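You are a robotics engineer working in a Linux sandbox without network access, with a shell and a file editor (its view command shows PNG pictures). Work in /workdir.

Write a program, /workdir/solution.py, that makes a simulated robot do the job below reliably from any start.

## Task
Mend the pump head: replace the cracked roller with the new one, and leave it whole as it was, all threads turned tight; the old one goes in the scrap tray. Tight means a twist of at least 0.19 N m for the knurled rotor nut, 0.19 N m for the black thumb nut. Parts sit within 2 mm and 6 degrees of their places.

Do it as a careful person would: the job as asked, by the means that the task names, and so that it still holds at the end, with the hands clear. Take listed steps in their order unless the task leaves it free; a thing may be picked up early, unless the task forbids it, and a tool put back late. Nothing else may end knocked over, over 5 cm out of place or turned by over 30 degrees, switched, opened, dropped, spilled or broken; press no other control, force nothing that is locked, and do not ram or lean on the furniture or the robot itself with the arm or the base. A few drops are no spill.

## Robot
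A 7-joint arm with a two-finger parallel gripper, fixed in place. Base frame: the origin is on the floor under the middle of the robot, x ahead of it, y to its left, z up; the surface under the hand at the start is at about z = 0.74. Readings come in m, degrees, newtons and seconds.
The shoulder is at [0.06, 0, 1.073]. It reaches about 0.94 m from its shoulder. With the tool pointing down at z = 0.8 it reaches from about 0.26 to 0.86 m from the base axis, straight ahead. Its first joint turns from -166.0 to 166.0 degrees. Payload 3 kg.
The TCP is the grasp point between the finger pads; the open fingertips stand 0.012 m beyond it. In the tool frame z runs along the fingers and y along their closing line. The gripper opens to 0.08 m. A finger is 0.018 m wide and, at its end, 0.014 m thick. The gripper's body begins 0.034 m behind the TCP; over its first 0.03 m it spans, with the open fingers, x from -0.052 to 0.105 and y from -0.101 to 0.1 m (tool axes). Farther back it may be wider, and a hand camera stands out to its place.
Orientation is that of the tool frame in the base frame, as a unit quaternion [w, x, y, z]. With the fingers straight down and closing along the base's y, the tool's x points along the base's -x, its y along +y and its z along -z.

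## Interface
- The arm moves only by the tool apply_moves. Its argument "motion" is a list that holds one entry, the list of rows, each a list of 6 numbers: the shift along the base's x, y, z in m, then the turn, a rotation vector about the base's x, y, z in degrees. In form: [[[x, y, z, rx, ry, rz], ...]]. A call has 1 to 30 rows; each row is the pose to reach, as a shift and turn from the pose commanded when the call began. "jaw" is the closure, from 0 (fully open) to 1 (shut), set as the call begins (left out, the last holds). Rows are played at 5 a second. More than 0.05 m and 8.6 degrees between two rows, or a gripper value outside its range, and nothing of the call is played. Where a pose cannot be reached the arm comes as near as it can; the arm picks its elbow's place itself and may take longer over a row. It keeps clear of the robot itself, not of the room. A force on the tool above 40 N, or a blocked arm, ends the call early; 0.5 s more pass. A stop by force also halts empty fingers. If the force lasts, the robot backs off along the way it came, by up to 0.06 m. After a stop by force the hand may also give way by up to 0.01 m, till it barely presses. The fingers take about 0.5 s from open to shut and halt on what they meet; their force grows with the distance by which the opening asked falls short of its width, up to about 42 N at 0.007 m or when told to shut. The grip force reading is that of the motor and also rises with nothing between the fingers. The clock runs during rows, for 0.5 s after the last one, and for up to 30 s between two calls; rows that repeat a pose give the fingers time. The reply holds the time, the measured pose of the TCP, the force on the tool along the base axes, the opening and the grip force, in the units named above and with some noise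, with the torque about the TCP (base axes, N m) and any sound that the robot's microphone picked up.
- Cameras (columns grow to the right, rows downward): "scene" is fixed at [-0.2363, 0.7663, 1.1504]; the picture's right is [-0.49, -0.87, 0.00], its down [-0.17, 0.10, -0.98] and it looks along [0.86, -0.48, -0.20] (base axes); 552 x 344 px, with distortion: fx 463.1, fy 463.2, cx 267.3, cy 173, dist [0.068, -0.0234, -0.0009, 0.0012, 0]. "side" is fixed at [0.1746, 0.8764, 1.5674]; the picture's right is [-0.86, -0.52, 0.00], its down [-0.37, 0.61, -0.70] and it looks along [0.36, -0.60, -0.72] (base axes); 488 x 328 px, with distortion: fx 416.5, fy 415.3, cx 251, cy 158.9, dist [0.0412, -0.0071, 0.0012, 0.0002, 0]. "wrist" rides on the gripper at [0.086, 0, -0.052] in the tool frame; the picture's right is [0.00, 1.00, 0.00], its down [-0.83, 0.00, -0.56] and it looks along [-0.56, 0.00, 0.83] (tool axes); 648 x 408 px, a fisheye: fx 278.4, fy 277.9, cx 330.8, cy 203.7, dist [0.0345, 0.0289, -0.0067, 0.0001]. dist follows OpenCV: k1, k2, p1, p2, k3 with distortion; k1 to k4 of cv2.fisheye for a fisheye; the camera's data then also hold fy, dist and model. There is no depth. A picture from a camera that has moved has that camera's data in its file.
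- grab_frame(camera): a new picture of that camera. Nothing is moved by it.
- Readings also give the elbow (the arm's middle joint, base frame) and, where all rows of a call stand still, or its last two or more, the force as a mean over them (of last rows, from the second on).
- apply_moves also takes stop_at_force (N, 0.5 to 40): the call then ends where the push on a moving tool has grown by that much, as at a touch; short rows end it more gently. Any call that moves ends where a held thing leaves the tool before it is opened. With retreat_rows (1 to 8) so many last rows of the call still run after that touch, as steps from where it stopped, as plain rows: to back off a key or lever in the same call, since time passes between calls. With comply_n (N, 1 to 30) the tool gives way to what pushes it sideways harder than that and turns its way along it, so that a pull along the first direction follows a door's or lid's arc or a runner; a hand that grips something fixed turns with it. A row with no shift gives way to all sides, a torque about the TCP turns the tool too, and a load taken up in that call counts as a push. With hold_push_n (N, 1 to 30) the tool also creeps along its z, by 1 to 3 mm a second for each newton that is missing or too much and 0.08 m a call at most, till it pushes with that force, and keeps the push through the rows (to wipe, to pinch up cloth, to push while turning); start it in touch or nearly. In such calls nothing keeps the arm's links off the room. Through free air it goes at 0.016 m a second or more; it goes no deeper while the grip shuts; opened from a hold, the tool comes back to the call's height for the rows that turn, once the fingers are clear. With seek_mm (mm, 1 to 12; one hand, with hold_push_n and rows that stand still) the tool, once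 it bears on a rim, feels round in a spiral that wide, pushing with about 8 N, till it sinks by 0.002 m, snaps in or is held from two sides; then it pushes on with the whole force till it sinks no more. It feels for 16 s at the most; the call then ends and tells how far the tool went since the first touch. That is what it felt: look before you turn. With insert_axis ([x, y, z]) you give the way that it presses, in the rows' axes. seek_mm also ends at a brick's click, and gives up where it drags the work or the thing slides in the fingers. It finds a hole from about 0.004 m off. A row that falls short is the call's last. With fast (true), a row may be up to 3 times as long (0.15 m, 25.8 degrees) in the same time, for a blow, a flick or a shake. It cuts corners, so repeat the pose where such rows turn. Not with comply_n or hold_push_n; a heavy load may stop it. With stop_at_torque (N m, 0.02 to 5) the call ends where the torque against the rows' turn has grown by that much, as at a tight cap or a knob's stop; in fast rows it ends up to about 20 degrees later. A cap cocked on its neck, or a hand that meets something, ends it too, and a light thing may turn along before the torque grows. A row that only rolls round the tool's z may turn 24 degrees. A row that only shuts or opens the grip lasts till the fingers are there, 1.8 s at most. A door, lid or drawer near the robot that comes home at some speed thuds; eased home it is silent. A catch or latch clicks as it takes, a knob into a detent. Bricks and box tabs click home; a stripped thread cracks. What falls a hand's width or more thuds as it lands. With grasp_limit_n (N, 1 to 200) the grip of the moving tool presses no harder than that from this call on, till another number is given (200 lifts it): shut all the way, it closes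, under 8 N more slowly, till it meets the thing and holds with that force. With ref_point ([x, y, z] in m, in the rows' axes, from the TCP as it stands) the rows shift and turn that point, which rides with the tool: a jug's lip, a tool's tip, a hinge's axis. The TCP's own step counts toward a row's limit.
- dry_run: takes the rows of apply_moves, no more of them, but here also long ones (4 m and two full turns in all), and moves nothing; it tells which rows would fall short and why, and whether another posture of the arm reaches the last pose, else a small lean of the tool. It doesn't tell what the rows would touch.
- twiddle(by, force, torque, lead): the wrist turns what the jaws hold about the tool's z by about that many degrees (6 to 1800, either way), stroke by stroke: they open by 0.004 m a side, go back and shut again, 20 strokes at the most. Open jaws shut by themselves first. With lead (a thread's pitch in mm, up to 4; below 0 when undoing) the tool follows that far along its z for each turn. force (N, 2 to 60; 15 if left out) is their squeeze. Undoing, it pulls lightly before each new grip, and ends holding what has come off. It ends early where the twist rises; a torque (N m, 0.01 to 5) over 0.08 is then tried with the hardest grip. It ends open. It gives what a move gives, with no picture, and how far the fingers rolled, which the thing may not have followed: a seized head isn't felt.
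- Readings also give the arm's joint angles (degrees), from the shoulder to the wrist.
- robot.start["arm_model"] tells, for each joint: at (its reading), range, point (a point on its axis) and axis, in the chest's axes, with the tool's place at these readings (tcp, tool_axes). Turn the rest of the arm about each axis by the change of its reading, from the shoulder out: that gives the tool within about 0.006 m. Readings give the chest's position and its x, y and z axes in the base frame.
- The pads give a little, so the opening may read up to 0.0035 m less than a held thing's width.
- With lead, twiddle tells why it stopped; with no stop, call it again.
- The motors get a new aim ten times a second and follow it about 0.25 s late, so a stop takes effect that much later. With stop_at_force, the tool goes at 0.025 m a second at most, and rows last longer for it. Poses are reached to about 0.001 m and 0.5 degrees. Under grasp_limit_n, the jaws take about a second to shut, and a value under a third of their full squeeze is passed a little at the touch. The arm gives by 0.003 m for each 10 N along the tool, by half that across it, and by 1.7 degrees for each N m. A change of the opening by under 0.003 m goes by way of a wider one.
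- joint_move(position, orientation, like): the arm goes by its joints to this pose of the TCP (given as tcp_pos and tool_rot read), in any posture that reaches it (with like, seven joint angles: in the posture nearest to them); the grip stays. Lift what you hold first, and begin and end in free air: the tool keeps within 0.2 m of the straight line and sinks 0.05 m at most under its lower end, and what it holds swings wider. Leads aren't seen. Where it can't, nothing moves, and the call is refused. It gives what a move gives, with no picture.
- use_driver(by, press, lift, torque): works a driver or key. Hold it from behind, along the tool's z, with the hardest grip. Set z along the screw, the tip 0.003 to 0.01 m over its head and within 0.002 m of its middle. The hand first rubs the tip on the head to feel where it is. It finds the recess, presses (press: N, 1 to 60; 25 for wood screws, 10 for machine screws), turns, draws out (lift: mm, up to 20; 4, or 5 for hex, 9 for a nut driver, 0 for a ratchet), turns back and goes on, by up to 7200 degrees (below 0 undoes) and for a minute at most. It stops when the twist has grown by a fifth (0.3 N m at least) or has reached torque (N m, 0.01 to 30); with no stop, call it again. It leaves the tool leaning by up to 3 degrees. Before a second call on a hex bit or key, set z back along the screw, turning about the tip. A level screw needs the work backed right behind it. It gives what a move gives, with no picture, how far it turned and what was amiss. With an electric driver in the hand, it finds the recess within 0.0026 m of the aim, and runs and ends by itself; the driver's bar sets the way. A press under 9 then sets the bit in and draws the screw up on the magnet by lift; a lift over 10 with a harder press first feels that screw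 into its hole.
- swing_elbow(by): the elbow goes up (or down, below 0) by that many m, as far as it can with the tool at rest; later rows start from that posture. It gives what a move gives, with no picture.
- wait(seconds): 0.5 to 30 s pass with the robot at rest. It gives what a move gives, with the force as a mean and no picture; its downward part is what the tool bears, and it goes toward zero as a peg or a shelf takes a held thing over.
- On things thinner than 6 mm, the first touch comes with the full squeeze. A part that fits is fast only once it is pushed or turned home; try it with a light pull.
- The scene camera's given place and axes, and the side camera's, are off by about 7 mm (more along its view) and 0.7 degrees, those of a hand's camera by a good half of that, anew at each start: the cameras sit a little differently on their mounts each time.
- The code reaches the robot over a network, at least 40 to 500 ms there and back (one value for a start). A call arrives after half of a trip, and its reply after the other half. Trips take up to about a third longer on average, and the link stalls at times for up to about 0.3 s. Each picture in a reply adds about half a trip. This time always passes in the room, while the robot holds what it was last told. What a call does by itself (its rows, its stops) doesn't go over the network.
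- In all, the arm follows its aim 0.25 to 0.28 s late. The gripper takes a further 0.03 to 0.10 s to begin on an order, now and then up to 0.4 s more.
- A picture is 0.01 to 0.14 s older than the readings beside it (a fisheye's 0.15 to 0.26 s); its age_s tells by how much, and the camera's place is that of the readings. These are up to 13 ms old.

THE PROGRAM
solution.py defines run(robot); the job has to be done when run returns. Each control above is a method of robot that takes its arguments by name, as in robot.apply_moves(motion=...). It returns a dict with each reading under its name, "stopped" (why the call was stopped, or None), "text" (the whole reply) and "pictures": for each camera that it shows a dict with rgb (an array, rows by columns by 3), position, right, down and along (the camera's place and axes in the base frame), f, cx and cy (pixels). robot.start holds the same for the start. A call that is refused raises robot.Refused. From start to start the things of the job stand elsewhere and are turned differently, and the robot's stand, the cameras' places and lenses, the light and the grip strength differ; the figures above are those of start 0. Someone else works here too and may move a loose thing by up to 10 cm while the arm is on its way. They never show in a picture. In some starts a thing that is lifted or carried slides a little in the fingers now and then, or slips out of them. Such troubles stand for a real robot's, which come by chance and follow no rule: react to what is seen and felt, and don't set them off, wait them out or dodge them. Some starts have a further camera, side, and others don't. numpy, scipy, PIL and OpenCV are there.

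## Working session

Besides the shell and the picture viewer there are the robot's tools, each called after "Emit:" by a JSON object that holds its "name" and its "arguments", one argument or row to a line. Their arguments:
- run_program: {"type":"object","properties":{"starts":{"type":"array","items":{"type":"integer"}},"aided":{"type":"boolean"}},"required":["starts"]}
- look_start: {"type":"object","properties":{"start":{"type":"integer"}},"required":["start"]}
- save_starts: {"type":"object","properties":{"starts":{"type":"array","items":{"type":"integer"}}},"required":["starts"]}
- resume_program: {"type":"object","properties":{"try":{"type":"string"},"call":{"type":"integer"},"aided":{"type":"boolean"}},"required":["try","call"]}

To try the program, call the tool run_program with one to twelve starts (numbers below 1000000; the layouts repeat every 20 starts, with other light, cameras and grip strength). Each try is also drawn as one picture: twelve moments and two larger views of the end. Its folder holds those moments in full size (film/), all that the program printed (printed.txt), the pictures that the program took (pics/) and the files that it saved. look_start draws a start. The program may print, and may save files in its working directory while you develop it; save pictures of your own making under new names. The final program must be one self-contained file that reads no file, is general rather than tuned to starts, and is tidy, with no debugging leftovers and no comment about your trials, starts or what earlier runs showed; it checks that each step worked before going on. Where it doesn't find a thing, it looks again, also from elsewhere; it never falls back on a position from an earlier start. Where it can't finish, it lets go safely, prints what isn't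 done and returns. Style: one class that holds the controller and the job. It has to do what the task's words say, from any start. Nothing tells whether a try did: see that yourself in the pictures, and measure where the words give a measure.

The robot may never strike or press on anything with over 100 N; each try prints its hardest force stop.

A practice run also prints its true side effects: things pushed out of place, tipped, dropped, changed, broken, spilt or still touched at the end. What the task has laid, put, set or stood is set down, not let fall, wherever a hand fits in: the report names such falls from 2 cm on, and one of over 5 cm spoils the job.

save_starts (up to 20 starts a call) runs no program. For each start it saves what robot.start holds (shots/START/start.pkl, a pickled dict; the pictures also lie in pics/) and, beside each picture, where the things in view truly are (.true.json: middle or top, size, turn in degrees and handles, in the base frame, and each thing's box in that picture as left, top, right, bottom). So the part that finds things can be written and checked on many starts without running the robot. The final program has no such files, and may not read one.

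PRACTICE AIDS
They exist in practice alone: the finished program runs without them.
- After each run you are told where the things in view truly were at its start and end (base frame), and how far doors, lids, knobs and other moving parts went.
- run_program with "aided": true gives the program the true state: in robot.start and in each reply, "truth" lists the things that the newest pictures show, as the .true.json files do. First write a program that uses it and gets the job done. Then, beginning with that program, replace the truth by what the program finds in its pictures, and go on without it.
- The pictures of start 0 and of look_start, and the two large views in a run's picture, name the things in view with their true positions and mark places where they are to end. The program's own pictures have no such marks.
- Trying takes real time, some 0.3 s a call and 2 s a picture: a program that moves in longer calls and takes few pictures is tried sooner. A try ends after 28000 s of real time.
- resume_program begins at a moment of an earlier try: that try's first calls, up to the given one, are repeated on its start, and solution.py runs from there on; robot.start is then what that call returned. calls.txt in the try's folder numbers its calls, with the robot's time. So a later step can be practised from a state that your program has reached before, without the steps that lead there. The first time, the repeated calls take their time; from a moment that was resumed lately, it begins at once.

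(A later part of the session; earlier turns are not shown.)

View /workdir/start0/pics/000_side.png

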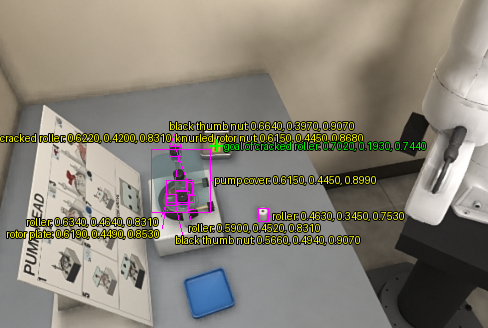

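```bash
cd /workdir; cat base0.py; cat solution.py; cat vis.py; cat mos.py; ls runs | tail -40
```

```text
import numpy as np
from scipy.spatial.transform import Rotation
np.set_printoptions(precision=2,suppress=True,linewidth=160)
class Base:
    def __init__(self, robot):
        self.robot = robot
        self.read(robot.start)
        self.aim, self.aim_rot = self.tcp, self.rot
    def read(self, reply):
        self.reply = reply
        self.tcp = 1000 * np.array(reply["tcp_pos"], float)
        self.rot = Rotation.from_quat(np.roll(reply["tool_rot"], -1))
    @staticmethod
    def place(pose, points):
        return Rotation.from_euler("z", pose[3], degrees=True).apply(np.array(points, float)) + pose[:3]
    @staticmethod
    def attitude(yaw, tilt=(0, 0, 0)):
        return Rotation.from_rotvec(tilt, degrees=True) * Rotation.from_euler("xz", [180, yaw], degrees=True)
    def play(self, rows, **options):
        rows = np.array(rows, float)
        self.read(self.robot.apply_moves(motion=[(rows * [1e-3, 1e-3, 1e-3, 1, 1, 1]).tolist()], **options))
        lag = Rotation.from_rotvec(rows[-1, 3:], degrees=True) * self.aim_rot * self.rot.inv()
        self.aim = self.tcp + np.clip(self.aim + rows[-1, :3] - self.tcp, -1.0, 1.0)
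        self.aim_rot = Rotation.from_rotvec(np.clip(lag.as_rotvec(degrees=True), -0.3, 0.3), degrees=True) * self.rot
        return self.reply["stopped"]
    def split(self, rot):
        axis = rot.apply([0, 0, 1])
        tilt = np.cross([0, 0, -1], axis)
        tilt = tilt * np.degrees(np.arccos(np.clip(-axis[2], -1, 1))) / max(np.linalg.norm(tilt), 1e-9)
        side = (Rotation.from_rotvec(-tilt, degrees=True) * rot).apply([1, 0, 0])
        return np.degrees(np.arctan2(side[1], side[0])), tilt
    @staticmethod
    def nearest(angle, to, period=360):
        return to + (angle - to + period / 2) % period - period / 2
    @staticmethod
    def bearing(p):
        return np.degrees(np.arctan2(p[1], p[0] - 60))
    def go(self, point, rot=None, step=35, **options):
        start = self.aim
        yaw0, tilt0 = self.split(self.aim_rot)
        yaw0 = self.nearest(yaw0, self.bearing(start) + 180 - self.reply["joint angles"][6])
        yaw1, tilt1 = yaw0, tilt0
        if rot is not None:
            yaw1, tilt1 = self.split(rot)
            yaw1 = self.nearest(yaw1, self.bearing(point) + 225)
        count = int(max(np.linalg.norm(point - start) / step, np.hypot(yaw1 - yaw0, np.linalg.norm(tilt1 - tilt0)) / 8)) + 1
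        shares = np.r_[np.arange(1, count + 1) / count, 1]
        for part in np.array_split(shares, len(shares) // 21 + 1):
            rows = [np.r_[start + s * (point - start) - self.aim,
                          (self.attitude(yaw0 + s * (yaw1 - yaw0), tilt0 + s * (tilt1 - tilt0)) * self.aim_rot.inv()).as_rotvec(degrees=True)] for s in part]
            stop = self.play(rows, **options)
            if stop: return stop
import sys,json; sys.path.insert(0,'/workdir')
from base0 import *
def run(robot):
    j=Base(robot)
    c=[t for t in robot.start['truth'] if t['name']=='pump cover'][0]
    P=np.r_[np.array(c['centre'][:2])*1000,740,c['yaw']]
    b=np.round(Rotation.from_euler('z',-P[3],degrees=True).apply(-P[:3]),-1); P[:2]=-Rotation.from_euler('z',P[3],degrees=True).apply(b)[:2]
    def at(u,v,h,yaw=-90,side=0,**kw):
        R=j.attitude(P[3]+yaw)*Rotation.from_euler('x',side,degrees=True); p=j.place(P,[u,v,h]); s=j.go(p,R,**kw)
        e=np.linalg.norm(j.tcp-p)
        if s: print(u,v,h,yaw,side,s,j.tcp-p,j.reply['joint angles'])
        robot.grab_frame(camera='wrist'); robot.wait(seconds=0.5); robot.grab_frame(camera='wrist'); robot.wait(seconds=2); robot.grab_frame(camera='wrist')
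    def view(yaw,side,dist,off=8):
        R=j.attitude(yaw)*Rotation.from_euler('x',side,degrees=True); a=np.radians(34-off)
        eye=np.array([0,0,160.])-R.apply([-np.sin(a),0,np.cos(a)])*dist; p=eye-R.apply([86,0,-52]); at(*p,yaw,side)
    at(0,-20,330,jaw=0.55)
    view(-90,0,130,20); view(-90,20,150); view(-90,-20,150); view(-150,0,170,8); view(-30,0,170,8); at(0,0,215)
import numpy as np, cv2, json, glob
from scipy.spatial.transform import Rotation as Rot
from scipy.optimize import least_squares
from scipy.ndimage import map_coordinates
np.set_printoptions(precision=4,suppress=True,linewidth=160)
def load(f):
    d=json.load(open(f[:-4]+'.json')); d['rgb']=cv2.imread(f)[:,:,::-1].copy(); return d
def axes(p,m=None):
    R=np.array([p['right'],p['down'],p['along']]).T; R=Rot.from_matrix(R).as_matrix(); t=np.array(p['position'],float)
    if m is not None: t=t+R@m[:3]; R=R@Rot.from_rotvec(m[3:]).as_matrix()
    return R,t
def proj(p,P,m=None):
    R,t=axes(p,m); c=(np.asarray(P)-t)@R; k=p['dist']
    if p['model']=='fisheye':
        r=np.hypot(c[...,0],c[...,1])+1e-12; th=np.arctan2(r,c[...,2]); t2=th*th
        s=th*(1+t2*(k[0]+t2*(k[1]+t2*(k[2]+t2*k[3]))))/r; x,y=c[...,0]*s,c[...,1]*s
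    else:
        a,b=c[...,0]/c[...,2],c[...,1]/c[...,2]; r2=a*a+b*b; s=1+r2*(k[0]+r2*(k[1]+r2*k[4]))
        x=a*s+2*k[2]*a*b+k[3]*(r2+2*a*a); y=b*s+k[2]*(r2+2*b*b)+2*k[3]*a*b
    return np.stack([p['f']*x+p['cx'],p['fy']*y+p['cy']],-1)
def frame(o,yaw):
    a=np.radians(yaw); M=np.array([[np.cos(a),-np.sin(a),0],[np.sin(a),np.cos(a),0],[0,0,1]])
    return (lambda P: np.asarray(P)@M.T+np.r_[o[:2],0]),(lambda P:(np.asarray(P)-np.r_[o[:2],0])@M)
def ortho(p,W,z,u0,u1,v0,v1,res,m=None,grid=0.01):
    u,v=np.meshgrid(np.arange(u0,u1,res),np.arange(v1,v0,-res))
    q=proj(p,W(np.stack([u,v,u*0+z],-1)),m).astype(np.float32)
    im=cv2.remap(p['rgb'][:,:,::-1],q[...,0],q[...,1],cv2.INTER_CUBIC).copy()
    if grid:
        ov=im.copy()
        for a in np.arange(np.ceil(u0/grid-1e-6),u1/grid):
            x=int(round((a*grid-u0)/res)); cv2.line(ov,(x,0),(x,9999),(0,255,255) if a%5==0 else (0,200,0),1)
            if a%5==0: cv2.putText(im,f'{a*grid*1000:.0f}',(x+2,12),0,.45,(0,0,255),1);cv2.putText(ov,f'{a*grid*1000:.0f}',(x+2,12),0,.45,(0,0,255),1)
        for a in np.arange(np.ceil(v0/grid-1e-6),v1/grid):
            y=int(round((v1-a*grid)/res)); cv2.line(ov,(0,y),(9999,y),(0,255,255) if a%5==0 else (0,200,0),1)
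            if a%5==0: cv2.putText(im,f'{a*grid*1000:.0f}',(2,y-2),0,.45,(0,0,255),1);cv2.putText(ov,f'{a*grid*1000:.0f}',(2,y-2),0,.45,(0,0,255),1)
        im=cv2.addWeighted(im,.75,ov,.25,0)
    return im
def truth(i):
    T={}
    for f in glob.glob(f'/workdir/shots/{i%20}/pics/*.true.json'):
        for t in json.load(open(f))['things']: T[(t['name'],tuple(t.get('centre',t.get('top'))))]=t
    return list(T.values())
def pump(i):
    c=[t for t in truth(i) if t['name']=='pump cover'][0]; W,L=frame(np.array(c['centre']),c['yaw'])
    b=np.round(L([0,0,0]),2); W0,_=frame(np.zeros(2),c['yaw']); return -W0(b)[:2],c['yaw']
def outline(c,r,z0,z1,cam,n=48):
    """silhouette points of an upright cylinder with outward tangents"""
    a=np.arange(n)*2*np.pi/n; d=np.stack([np.cos(a),np.sin(a),0*a],-1)
    facing=((cam-np.r_[c,0])*d).sum(1)>r
    P=np.r_[c,0]+r*d; P[:,2]=np.where(facing,z0,z1); return P,d,facing
def edges(p,P,D,m,reach,sign):
    q=proj(p,P,m); T=np.cross([0,0,1.],D); t=proj(p,P+1e-4*T,m)-q; t/=np.linalg.norm(t,axis=1)[:,None]
    n=np.stack([t[:,1],-t[:,0]],1); n*=np.sign(((proj(p,P+1e-4*D,m)-q)*n).sum(1))[:,None]
    s=np.arange(-reach,reach+.01,.25); S=q[:,None]+s[None,:,None]*n[:,None]
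    g=cv2.GaussianBlur(p['rgb'].astype(np.float32).mean(2),(0,0),.6)
    I=map_coordinates(g,[S[...,1],S[...,0]],order=3,mode='nearest'); G=np.gradient(I,.25,axis=1)*sign
    k=G.argmax(1); ok=(G.max(1)>8)&(k>0)&(k<len(s)-1)&(q[:,0]>3)&(q[:,1]>3)&(q[:,0]<645)&(q[:,1]<365)
    return q+s[k][:,None]*n,n,ok
import sys,cv2,numpy as np,glob,os
# usage: mos.py out cols scale [crop x0,y0,x1,y1 | -] files...
out,cols,sc,crop=sys.argv[1],int(sys.argv[2]),float(sys.argv[3]),sys.argv[4]
ims=[]
for f in sys.argv[5:]:
    im=cv2.imread(f)
    if crop!='-':
        a=list(map(int,crop.split(',')));im=im[a[1]:a[3],a[0]:a[2]]
    im=cv2.resize(im,None,fx=sc,fy=sc,interpolation=cv2.INTER_CUBIC if sc>1 else cv2.INTER_AREA)
    cv2.putText(im,os.path.basename(f)[:-4],(5,18),0,0.55,(0,255,255),2);ims.append(im)
H=max(i.shape[0] for i in ims);W=max(i.shape[1] for i in ims)
ims=[cv2.copyMakeBorder(i,0,H-i.shape[0],0,W-i.shape[1],0) for i in ims]
while len(ims)%cols: ims.append(ims[0]*0)
cv2.imwrite(out,np.vstack([np.hstack(ims[r:r+cols]) for r in range(0,len(ims),cols)]))
002_start3
003_start3
004_start3
005_start10
005_start3
006_start3
007_start3
008_start3
009_start11
009_start14
009_start16
009_start17
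009_start18
009_start19
009_start2
009_start4
009_start5
009_start6
009_start8
009_start9
010_start3
011_start2
011_start9
```

```bash
cd /workdir; ls old; sed -n 268,284p pump.py; tail -30 runs/007_start3/printed.txt | cut -c1-260; cat lib.py | head -120
```

```text
exp008.py
exp009.py
        points = self.place(pose, outline[:, [0, 1, 5]])
        facing = ((self.camera(view)[0] - points) * normals).sum(1) > 0
        heights = np.where(facing, outline[:, 4], outline[:, 5])
        points[:, 2] = pose[2] + heights
        pixels, seen = self.project(view, points)
        tangent = self.project(view, points + 0.1 * np.cross(self.UP, normals))[0] - pixels
        across = tangent[:, ::-1] * [1, -1] / np.linalg.norm(tangent, axis=1)[:, None]
        across *= np.sign(((self.project(view, points + 0.1 * normals)[0] - pixels) * across).sum(1))[:, None]
        steps = np.arange(-reach - 3, reach + 3.1, 0.25)
        probes = (pixels[:, None] + steps[:, None] * across[:, None]).astype(np.float32)
        profile = cv2.remap(view["rgb"], probes, None, cv2.INTER_CUBIC, borderMode=cv2.BORDER_REPLICATE)
        drop = -4 * ndimage.gaussian_filter1d(profile, 2.8, axis=1, order=1)[:, 12:-12]
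        drop = np.linalg.norm(drop, axis=2) / 1.7 if channel is None else drop @ channel
        peak = drop.argmax(1)
        found = seen & (drop.max(1) > 1.5) & (peak > 0) & (peak < drop.shape[1] - 1)
        return np.c_[outline[:, :4], heights, pixels + steps[12 + peak, None] * across, across][found], seen.sum()

say   t=870 p=[ 69.2  -0.2 914.6] y=-114.1 F=[0.7 0.1 0.3] Mz=0.19 w=24.3  
    truth black thumb nut [ 69.3  -0.7 907. ] 170.0 0 [0.901, 0.914]
    truth black thumb nut [ 69.3  -0.7 907. ] 170.0 0 [0.901, 0.914]
rel   t=881 p=[ 69.5   0.5 912.7] y=-93.8 F=[3.4 2.5 0.1] Mz=0.22 w=24.9  
rel   t=882 p=[ 69.6   0.4 912.7] y=-97.4 F=[ 3.   3.  -0.1] Mz=0.35 w=24.7  
rel   t=883 p=[ 69.6   0.4 912.7] y=-101.2 F=[3.5 0.8 0.7] Mz=0.41 w=24.7  
rel   t=885 p=[ 69.7   0.4 912.7] y=-105.5 F=[ 3.9  0.4 -0.2] Mz=0.43 w=24.7  
rel   t=886 p=[ 69.4  -0.4 912.7] y=-109.5 F=[2.1 0.1 0.8] Mz=0.36 w=24.9  
rel   t=887 p=[ 69.6   0.1 912.7] y=-113.4 F=[ 2.2 -0.8  0.8] Mz=0.4 w=25.3  
rel   t=888 p=[ 69.6   0.1 912.7] y=-117.8 F=[0.1 0.7 0.2] Mz=0.3 w=25.3  
rel   t=889 p=[ 69.8   0.2 912.8] y=-122.1 F=[ 1.3  1.3 -0.4] Mz=0.15 w=25.1  
rel   t=890 p=[ 69.5  -0.4 912.8] y=-126.2 F=[ 2.1 -1.1  0.5] Mz=0.09 w=24.3  
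rel   t=892 p=[ 69.9  -0.  912.8] y=-129.8 F=[ 1.5 -0.2  1.6] Mz=0.3 w=24.2  
rel   t=893 p=[ 69.9   0.6 912.7] y=-133.5 F=[ 3.4 -3.4  1.3] Mz=0.39 w=24.2  
rel   t=894 p=[ 69.7   0.3 912.7] y=-137.2 F=[ 4.5 -0.2  0.2] Mz=0.52 w=24.2  
rel   t=895 p=[ 69.7   0.1 912.6] y=-141.3 F=[ 3.7 -0.5  1.3] Mz=0.52 w=24.3  
rel   t=896 p=[ 69.7   0.1 912.6] y=-145.4 F=[ 3.9 -1.3  0.2] Mz=0.5 w=24.9  
rel   t=897 p=[ 69.4  -0.4 912.6] y=-149.4 F=[ 2.2 -5.2  1.4] Mz=0.3 w=25.0  
rel   t=898 p=[ 69.7  -0.4 912.6] y=-153.8 F=[ 3.3 -2.3  0.6] Mz=0.29 w=25.0  
rel   t=899 p=[ 69.7  -0.3 912.6] y=-157.7 F=[ 3.7 -1.7  0.6] Mz=0.19 w=25.1  
rel   t=900 p=[ 69.7  -0.3 912.5] y=-162.0 F=[ 2.8 -4.1  1.8] Mz=0.14 w=25.0  
rel   t=902 p=[ 69.7  -0.4 912.5] y=-165.9 F=[ 2.  -1.8 -0.4] Mz=0.14 w=24.4  
rel   t=903 p=[ 69.2  -0.4 912.5] y=-169.4 F=[ 3.1 -3.4  0.9] Mz=0.43 w=24.4  
rel   t=904 p=[ 68.2  -0.6 912.4] y=-173.3 F=[-0.7  1.1  0.8] Mz=0.41 w=24.5  
rel   t=905 p=[ 69.   -0.4 912.6] y=-177.6 F=[-1.1 -0.4  0.1] Mz=0.45 w=24.8  
rel   t=906 p=[ 69.4  -0.4 912.7] y=178.3 F=[ 0.9 -4.3  1. ] Mz=0.37 w=25.3  
rel   t=908 p=[ 68.9  -0.4 912.6] y=174.4 F=[ 0.4 -2.6 -0.6] Mz=0.3 w=25.3  
rel   t=909 p=[ 69.1  -0.4 912.6] y=170.4 F=[-0.1  0.8  0.8] Mz=0.12 w=25.0  
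    truth black thumb nut [ 69.3  -0.7 907. ] 145.0 0 [0.901, 0.914]
real 645.7538471221924 03:58:37
import numpy as np, os, sys
from scipy.spatial.transform import Rotation as Rot
np.set_printoptions(precision=4,suppress=True,linewidth=160)
def quat(q): return Rot.from_quat([q[1],q[2],q[3],q[0]])
def down(yaw):
    c,s=np.cos(np.radians(yaw)),np.sin(np.radians(yaw))
    return Rot.from_matrix(np.array([[c,s,0],[s,-c,0],[0,0,-1]]))
SKIP=('time_s','tcp_pos','tool_rot','ft_force','moment','grip_width','grasp_force','joint angles','elbow','chest','joints allow','truth')
class X:
    def __init__(s,robot,o,yaw):
        s.rb=robot; s.r=robot.start; s.o=np.array(o); s.yaw=yaw; a=np.radians(yaw)
        s.M=np.array([[np.cos(a),-np.sin(a),0],[np.sin(a),np.cos(a),0],[0,0,1]])
    def W(s,u,v,z): return s.M@np.array([u,v,z])+np.r_[s.o,0]
    def L(s,p): return s.M.T@(np.array(p)-np.r_[s.o,0])
    def pos(s): return s.L(s.r['tcp_pos'])
    def ty(s):
        m=s.M.T@quat(s.r['tool_rot']).as_matrix(); return np.degrees(np.arctan2(m[1,0],m[0,0]))
    loud=False
    def show(s,tag):
        r=s.r; st=r['stopped'] or ''
        if not (s.loud or st or tag in('seek','push','say')): return
        st=st.replace('stopped in row','r').replace('the force on the tool changed by as much as was asked','TOUCH').replace("; the commanded pose now lies on the row's line, as far along as the tool got",'')
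        print(f"{tag:5s} t={r['time_s']:.0f} p={np.round(s.pos()*1000,1)} y={s.ty():.1f} F={np.round(s.M.T@r.get('mean force',r['ft_force']),1)} Mz={r['moment'][2]} w={r['grip_width']*1000:.1f}",st[:230],[l for l in r['text'].split('\n') if l.startswith(('sound','heard'))] or '')
    def call(s,name,tag=None,**kw):
        s.r=getattr(s.rb,name)(**kw); s.show(tag or name); return s.r
    def rows(s,rows,tag='rows',**kw):
        return s.call('apply_moves',tag,motion=[[list(map(float,x)) for x in rows]],**kw)
    def go(s,u,v,z,y=None,step=0.03,w=None,hold=1,**kw):
        r=s.r; p=np.array(r['tcp_pos']); R=quat(r['tool_rot'])
        d=s.W(u,v,z)-p; rv=np.zeros(3) if y is None else (down(s.yaw+y)*R.inv()).as_rotvec(degrees=True)
        n=int(max(np.linalg.norm(d)/step,np.linalg.norm(rv)/8))+1
        rows=[np.r_[d,rv]*(i+1)/n for i in range(n)]+[np.r_[d,rv]]*hold
        if w is not None: kw['jaw']=1-w/0.08
        return s.rows(rows,'go',**kw)
    def rel(s,du,dv,dz,dy=0,step=0.01,hold=1,**kw):
        d=s.M@np.array([du,dv,dz]); n=int(max(np.linalg.norm(d)/step,abs(dy)/8))+1
        return s.rows([np.r_[d,0,0,dy]*(i+1)/n for i in range(n)]+[np.r_[d,0,0,dy]]*hold,'rel',**kw)
    def fine(s,u,v,z,y,tol=0.0003,**kw):
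        s.go(u,v,z,y,**kw)
        for i in range(3):
            if np.linalg.norm(s.pos()-[u,v,z])<tol: break
            s.go(u,v,z,y)
    def jaw(s,w,**kw): return s.rows([[0]*6]*2,'jaw',jaw=1-w/0.08,**kw)
    def pic(s,cam='wrist',names=()):
        g=s.rb.grab_frame(camera=cam)
        for t in g.get('truth',[]):
            if t['name'] in names and np.linalg.norm(s.L(t['centre'])[:2]-s.pos()[:2])<0.03: print('    truth',t['name'],np.round(s.L(t['centre'])*1000,1),t['yaw']-s.yaw,t['tilt'],t['foot_top_z'])
        return g
def setup(robot):
    c=[t for t in robot.start['truth'] if t['name']=='pump cover'][0]
    x=X(robot,c['centre'][:2],c['yaw']); b=np.round(x.L([0,0,0]),2); x.o=-(x.M@b)[:2]; return x
def roll(x,deg,jaw,pre=1,tag='roll',**kw):
    n=int(np.ceil(abs(deg)/23.5)); z=quat(x.r['tool_rot']).as_matrix()[:,2]
    return x.rows([[0]*6]*pre+[[0,0,0,0,0,-deg*(i+1)/n] for i in range(n)],tag,jaw=jaw,**kw)
def j7(x): return x.r['joint angles'][6]
def unscrew(x,u,v,z,name,lead=0.001,zmax=1):
    x.go(u,v,z+0.035,-90,w=0.036)
    roll(x,110-j7(x),1-0.036/0.08,0)
    x.go(u,v,z+0.015,x.ty()); x.go(u,v,z,x.ty(),step=0.004,stop_at_force=6)
    x.jaw(0,grasp_limit_n=200)
    for i in range(4): x.rel(0,0,0,2,hold=2)
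    tot=8
    for k in range(12):
        d=-200-j7(x); roll(x,d,1,1 if k else 0); tot-=d
        print('turns',tot/360)
        if tot>5.8*360:
            z0=x.pos()[2]; x.rel(0,0,0.006,step=0.003,stop_at_force=5)
            if not x.r['stopped']: break
        roll(x,110-j7(x),1-0.034/0.08,1,'back')
        if k%3==2 or tot>5.8*360: x.go(u,v,min(zmax,z+lead*tot/360),x.ty()); x.pic(names=[name])
    x.rel(0,0,0.01); x.go(u,v,0.945,x.ty(),step=0.01); roll(x,x.ty()+90 if -210<x.ty()<150 else 0,1,0); x.go(u,v,0.945,-90); x.pic(names=[name])
def park(x,u,v,z,w,name,yaw=-90):
    x.go(u,v,0.945,yaw); x.go(u,v,z+0.012,yaw); x.pic(names=[name]); x.rel(0,0,-0.02,step=0.003,stop_at_force=3); x.jaw(w); x.rel(0,0,0.03); x.pic(names=[name]); x.go(u,v,0.945,-90)
def take(x,u,v,z,w,yaw,name,f=15):
    x.go(u,v,0.945,yaw,w=w); x.pic(names=[name]); x.go(u,v,z+0.015,yaw,step=0.005,stop_at_force=5); x.go(u,v,z,yaw,step=0.003,stop_at_force=5); x.pic()
    x.jaw(0,grasp_limit_n=f); x.go(u,v,z+0.03,None,step=0.003,stop_at_force=10); x.pic(names=[name]); x.go(u,v,0.945,None)
def tr(x,name,near):
    g=x.rb.grab_frame(camera='wrist'); c=[x.L(t.get('centre',t.get('top'))) for t in g['truth'] if t['name']==name]
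    return min(c,key=lambda p:np.hypot(*(p[:2]-near)))
def fetch(x,u,v,z,w,yaw,name,f=15):
    x.go(u,v,0.945,yaw,w=w); x.go(u,v,z+0.06,yaw); x.pic(); x.go(u,v,z+0.025,yaw); x.pic(names=[name]); x.go(u,v,z,yaw,step=0.005,stop_at_force=5); x.pic()
    x.jaw(0,grasp_limit_n=f); x.go(u,v,z+0.05,None); x.pic(names=[name]); x.go(u,v,0.945,None)
def insert(x,u,v,ztop,zseat,yaw,name,F=10):
    x.go(u,v,0.945,yaw); x.go(u,v,ztop+0.012,yaw,step=0.01,stop_at_force=5); x.go(u,v,ztop+0.003,yaw); x.pic(names=[name])
    x.go(u,v,zseat-0.004,None,step=0.002,stop_at_force=F); x.call('wait',seconds=0.5); x.pic(names=[name])
    if x.pos()[2]>zseat+0.002:
        x.rows([[0]*6]*5,'seek',hold_push_n=10,seek_mm=3); x.pic(names=[name])
def leave(x,w,name):
    x.jaw(w); p=x.pos(); x.go(p[0],p[1],0.945,None,step=0.015); x.pic(names=[name])
def screw(x,u,v,z,name,zmin=0):
    x.go(u,v,0.945,-90); roll(x,-200-j7(x),1,0); y=x.ty()
    x.go(u,v,z+0.016,y,step=0.01); x.pic(names=[name]); x.go(u,v,z+0.003,None,step=0.002,stop_at_force=5); x.call('wait',seconds=0.5); x.pic(names=[name])
    x.rows([[0]*6]*3,'push',hold_push_n=4)
    tot=0
    for k in range(14):
        a=j7(x); y0=x.ty(); d=100-a
        if k<2: roll(x,d,1,1 if k else 0,hold_push_n=4,stop_at_torque=0.15)
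        else: roll(x,d,1,1,stop_at_torque=0.15)
        tot+=(y0-x.ty())%360; print('turns',tot/360); x.pic(names=[name]) if k in(0,1,4) else None
        if x.r['stopped']: break
        roll(x,-200-j7(x),1-0.034/0.08,1,'back')
        x.go(u,v,max(zmin,z+0.0065-0.001*tot/360),x.ty())
    x.call('wait',seconds=0.5)
    for i in range(8):
        x.rel(0,0,0,-2,hold=2); x.show('say')
        if abs(x.r['moment'][2])>0.3: break
    x.pic(names=[name]); leave(x,0.036,name); roll(x,-j7(x),0.55,0)
```

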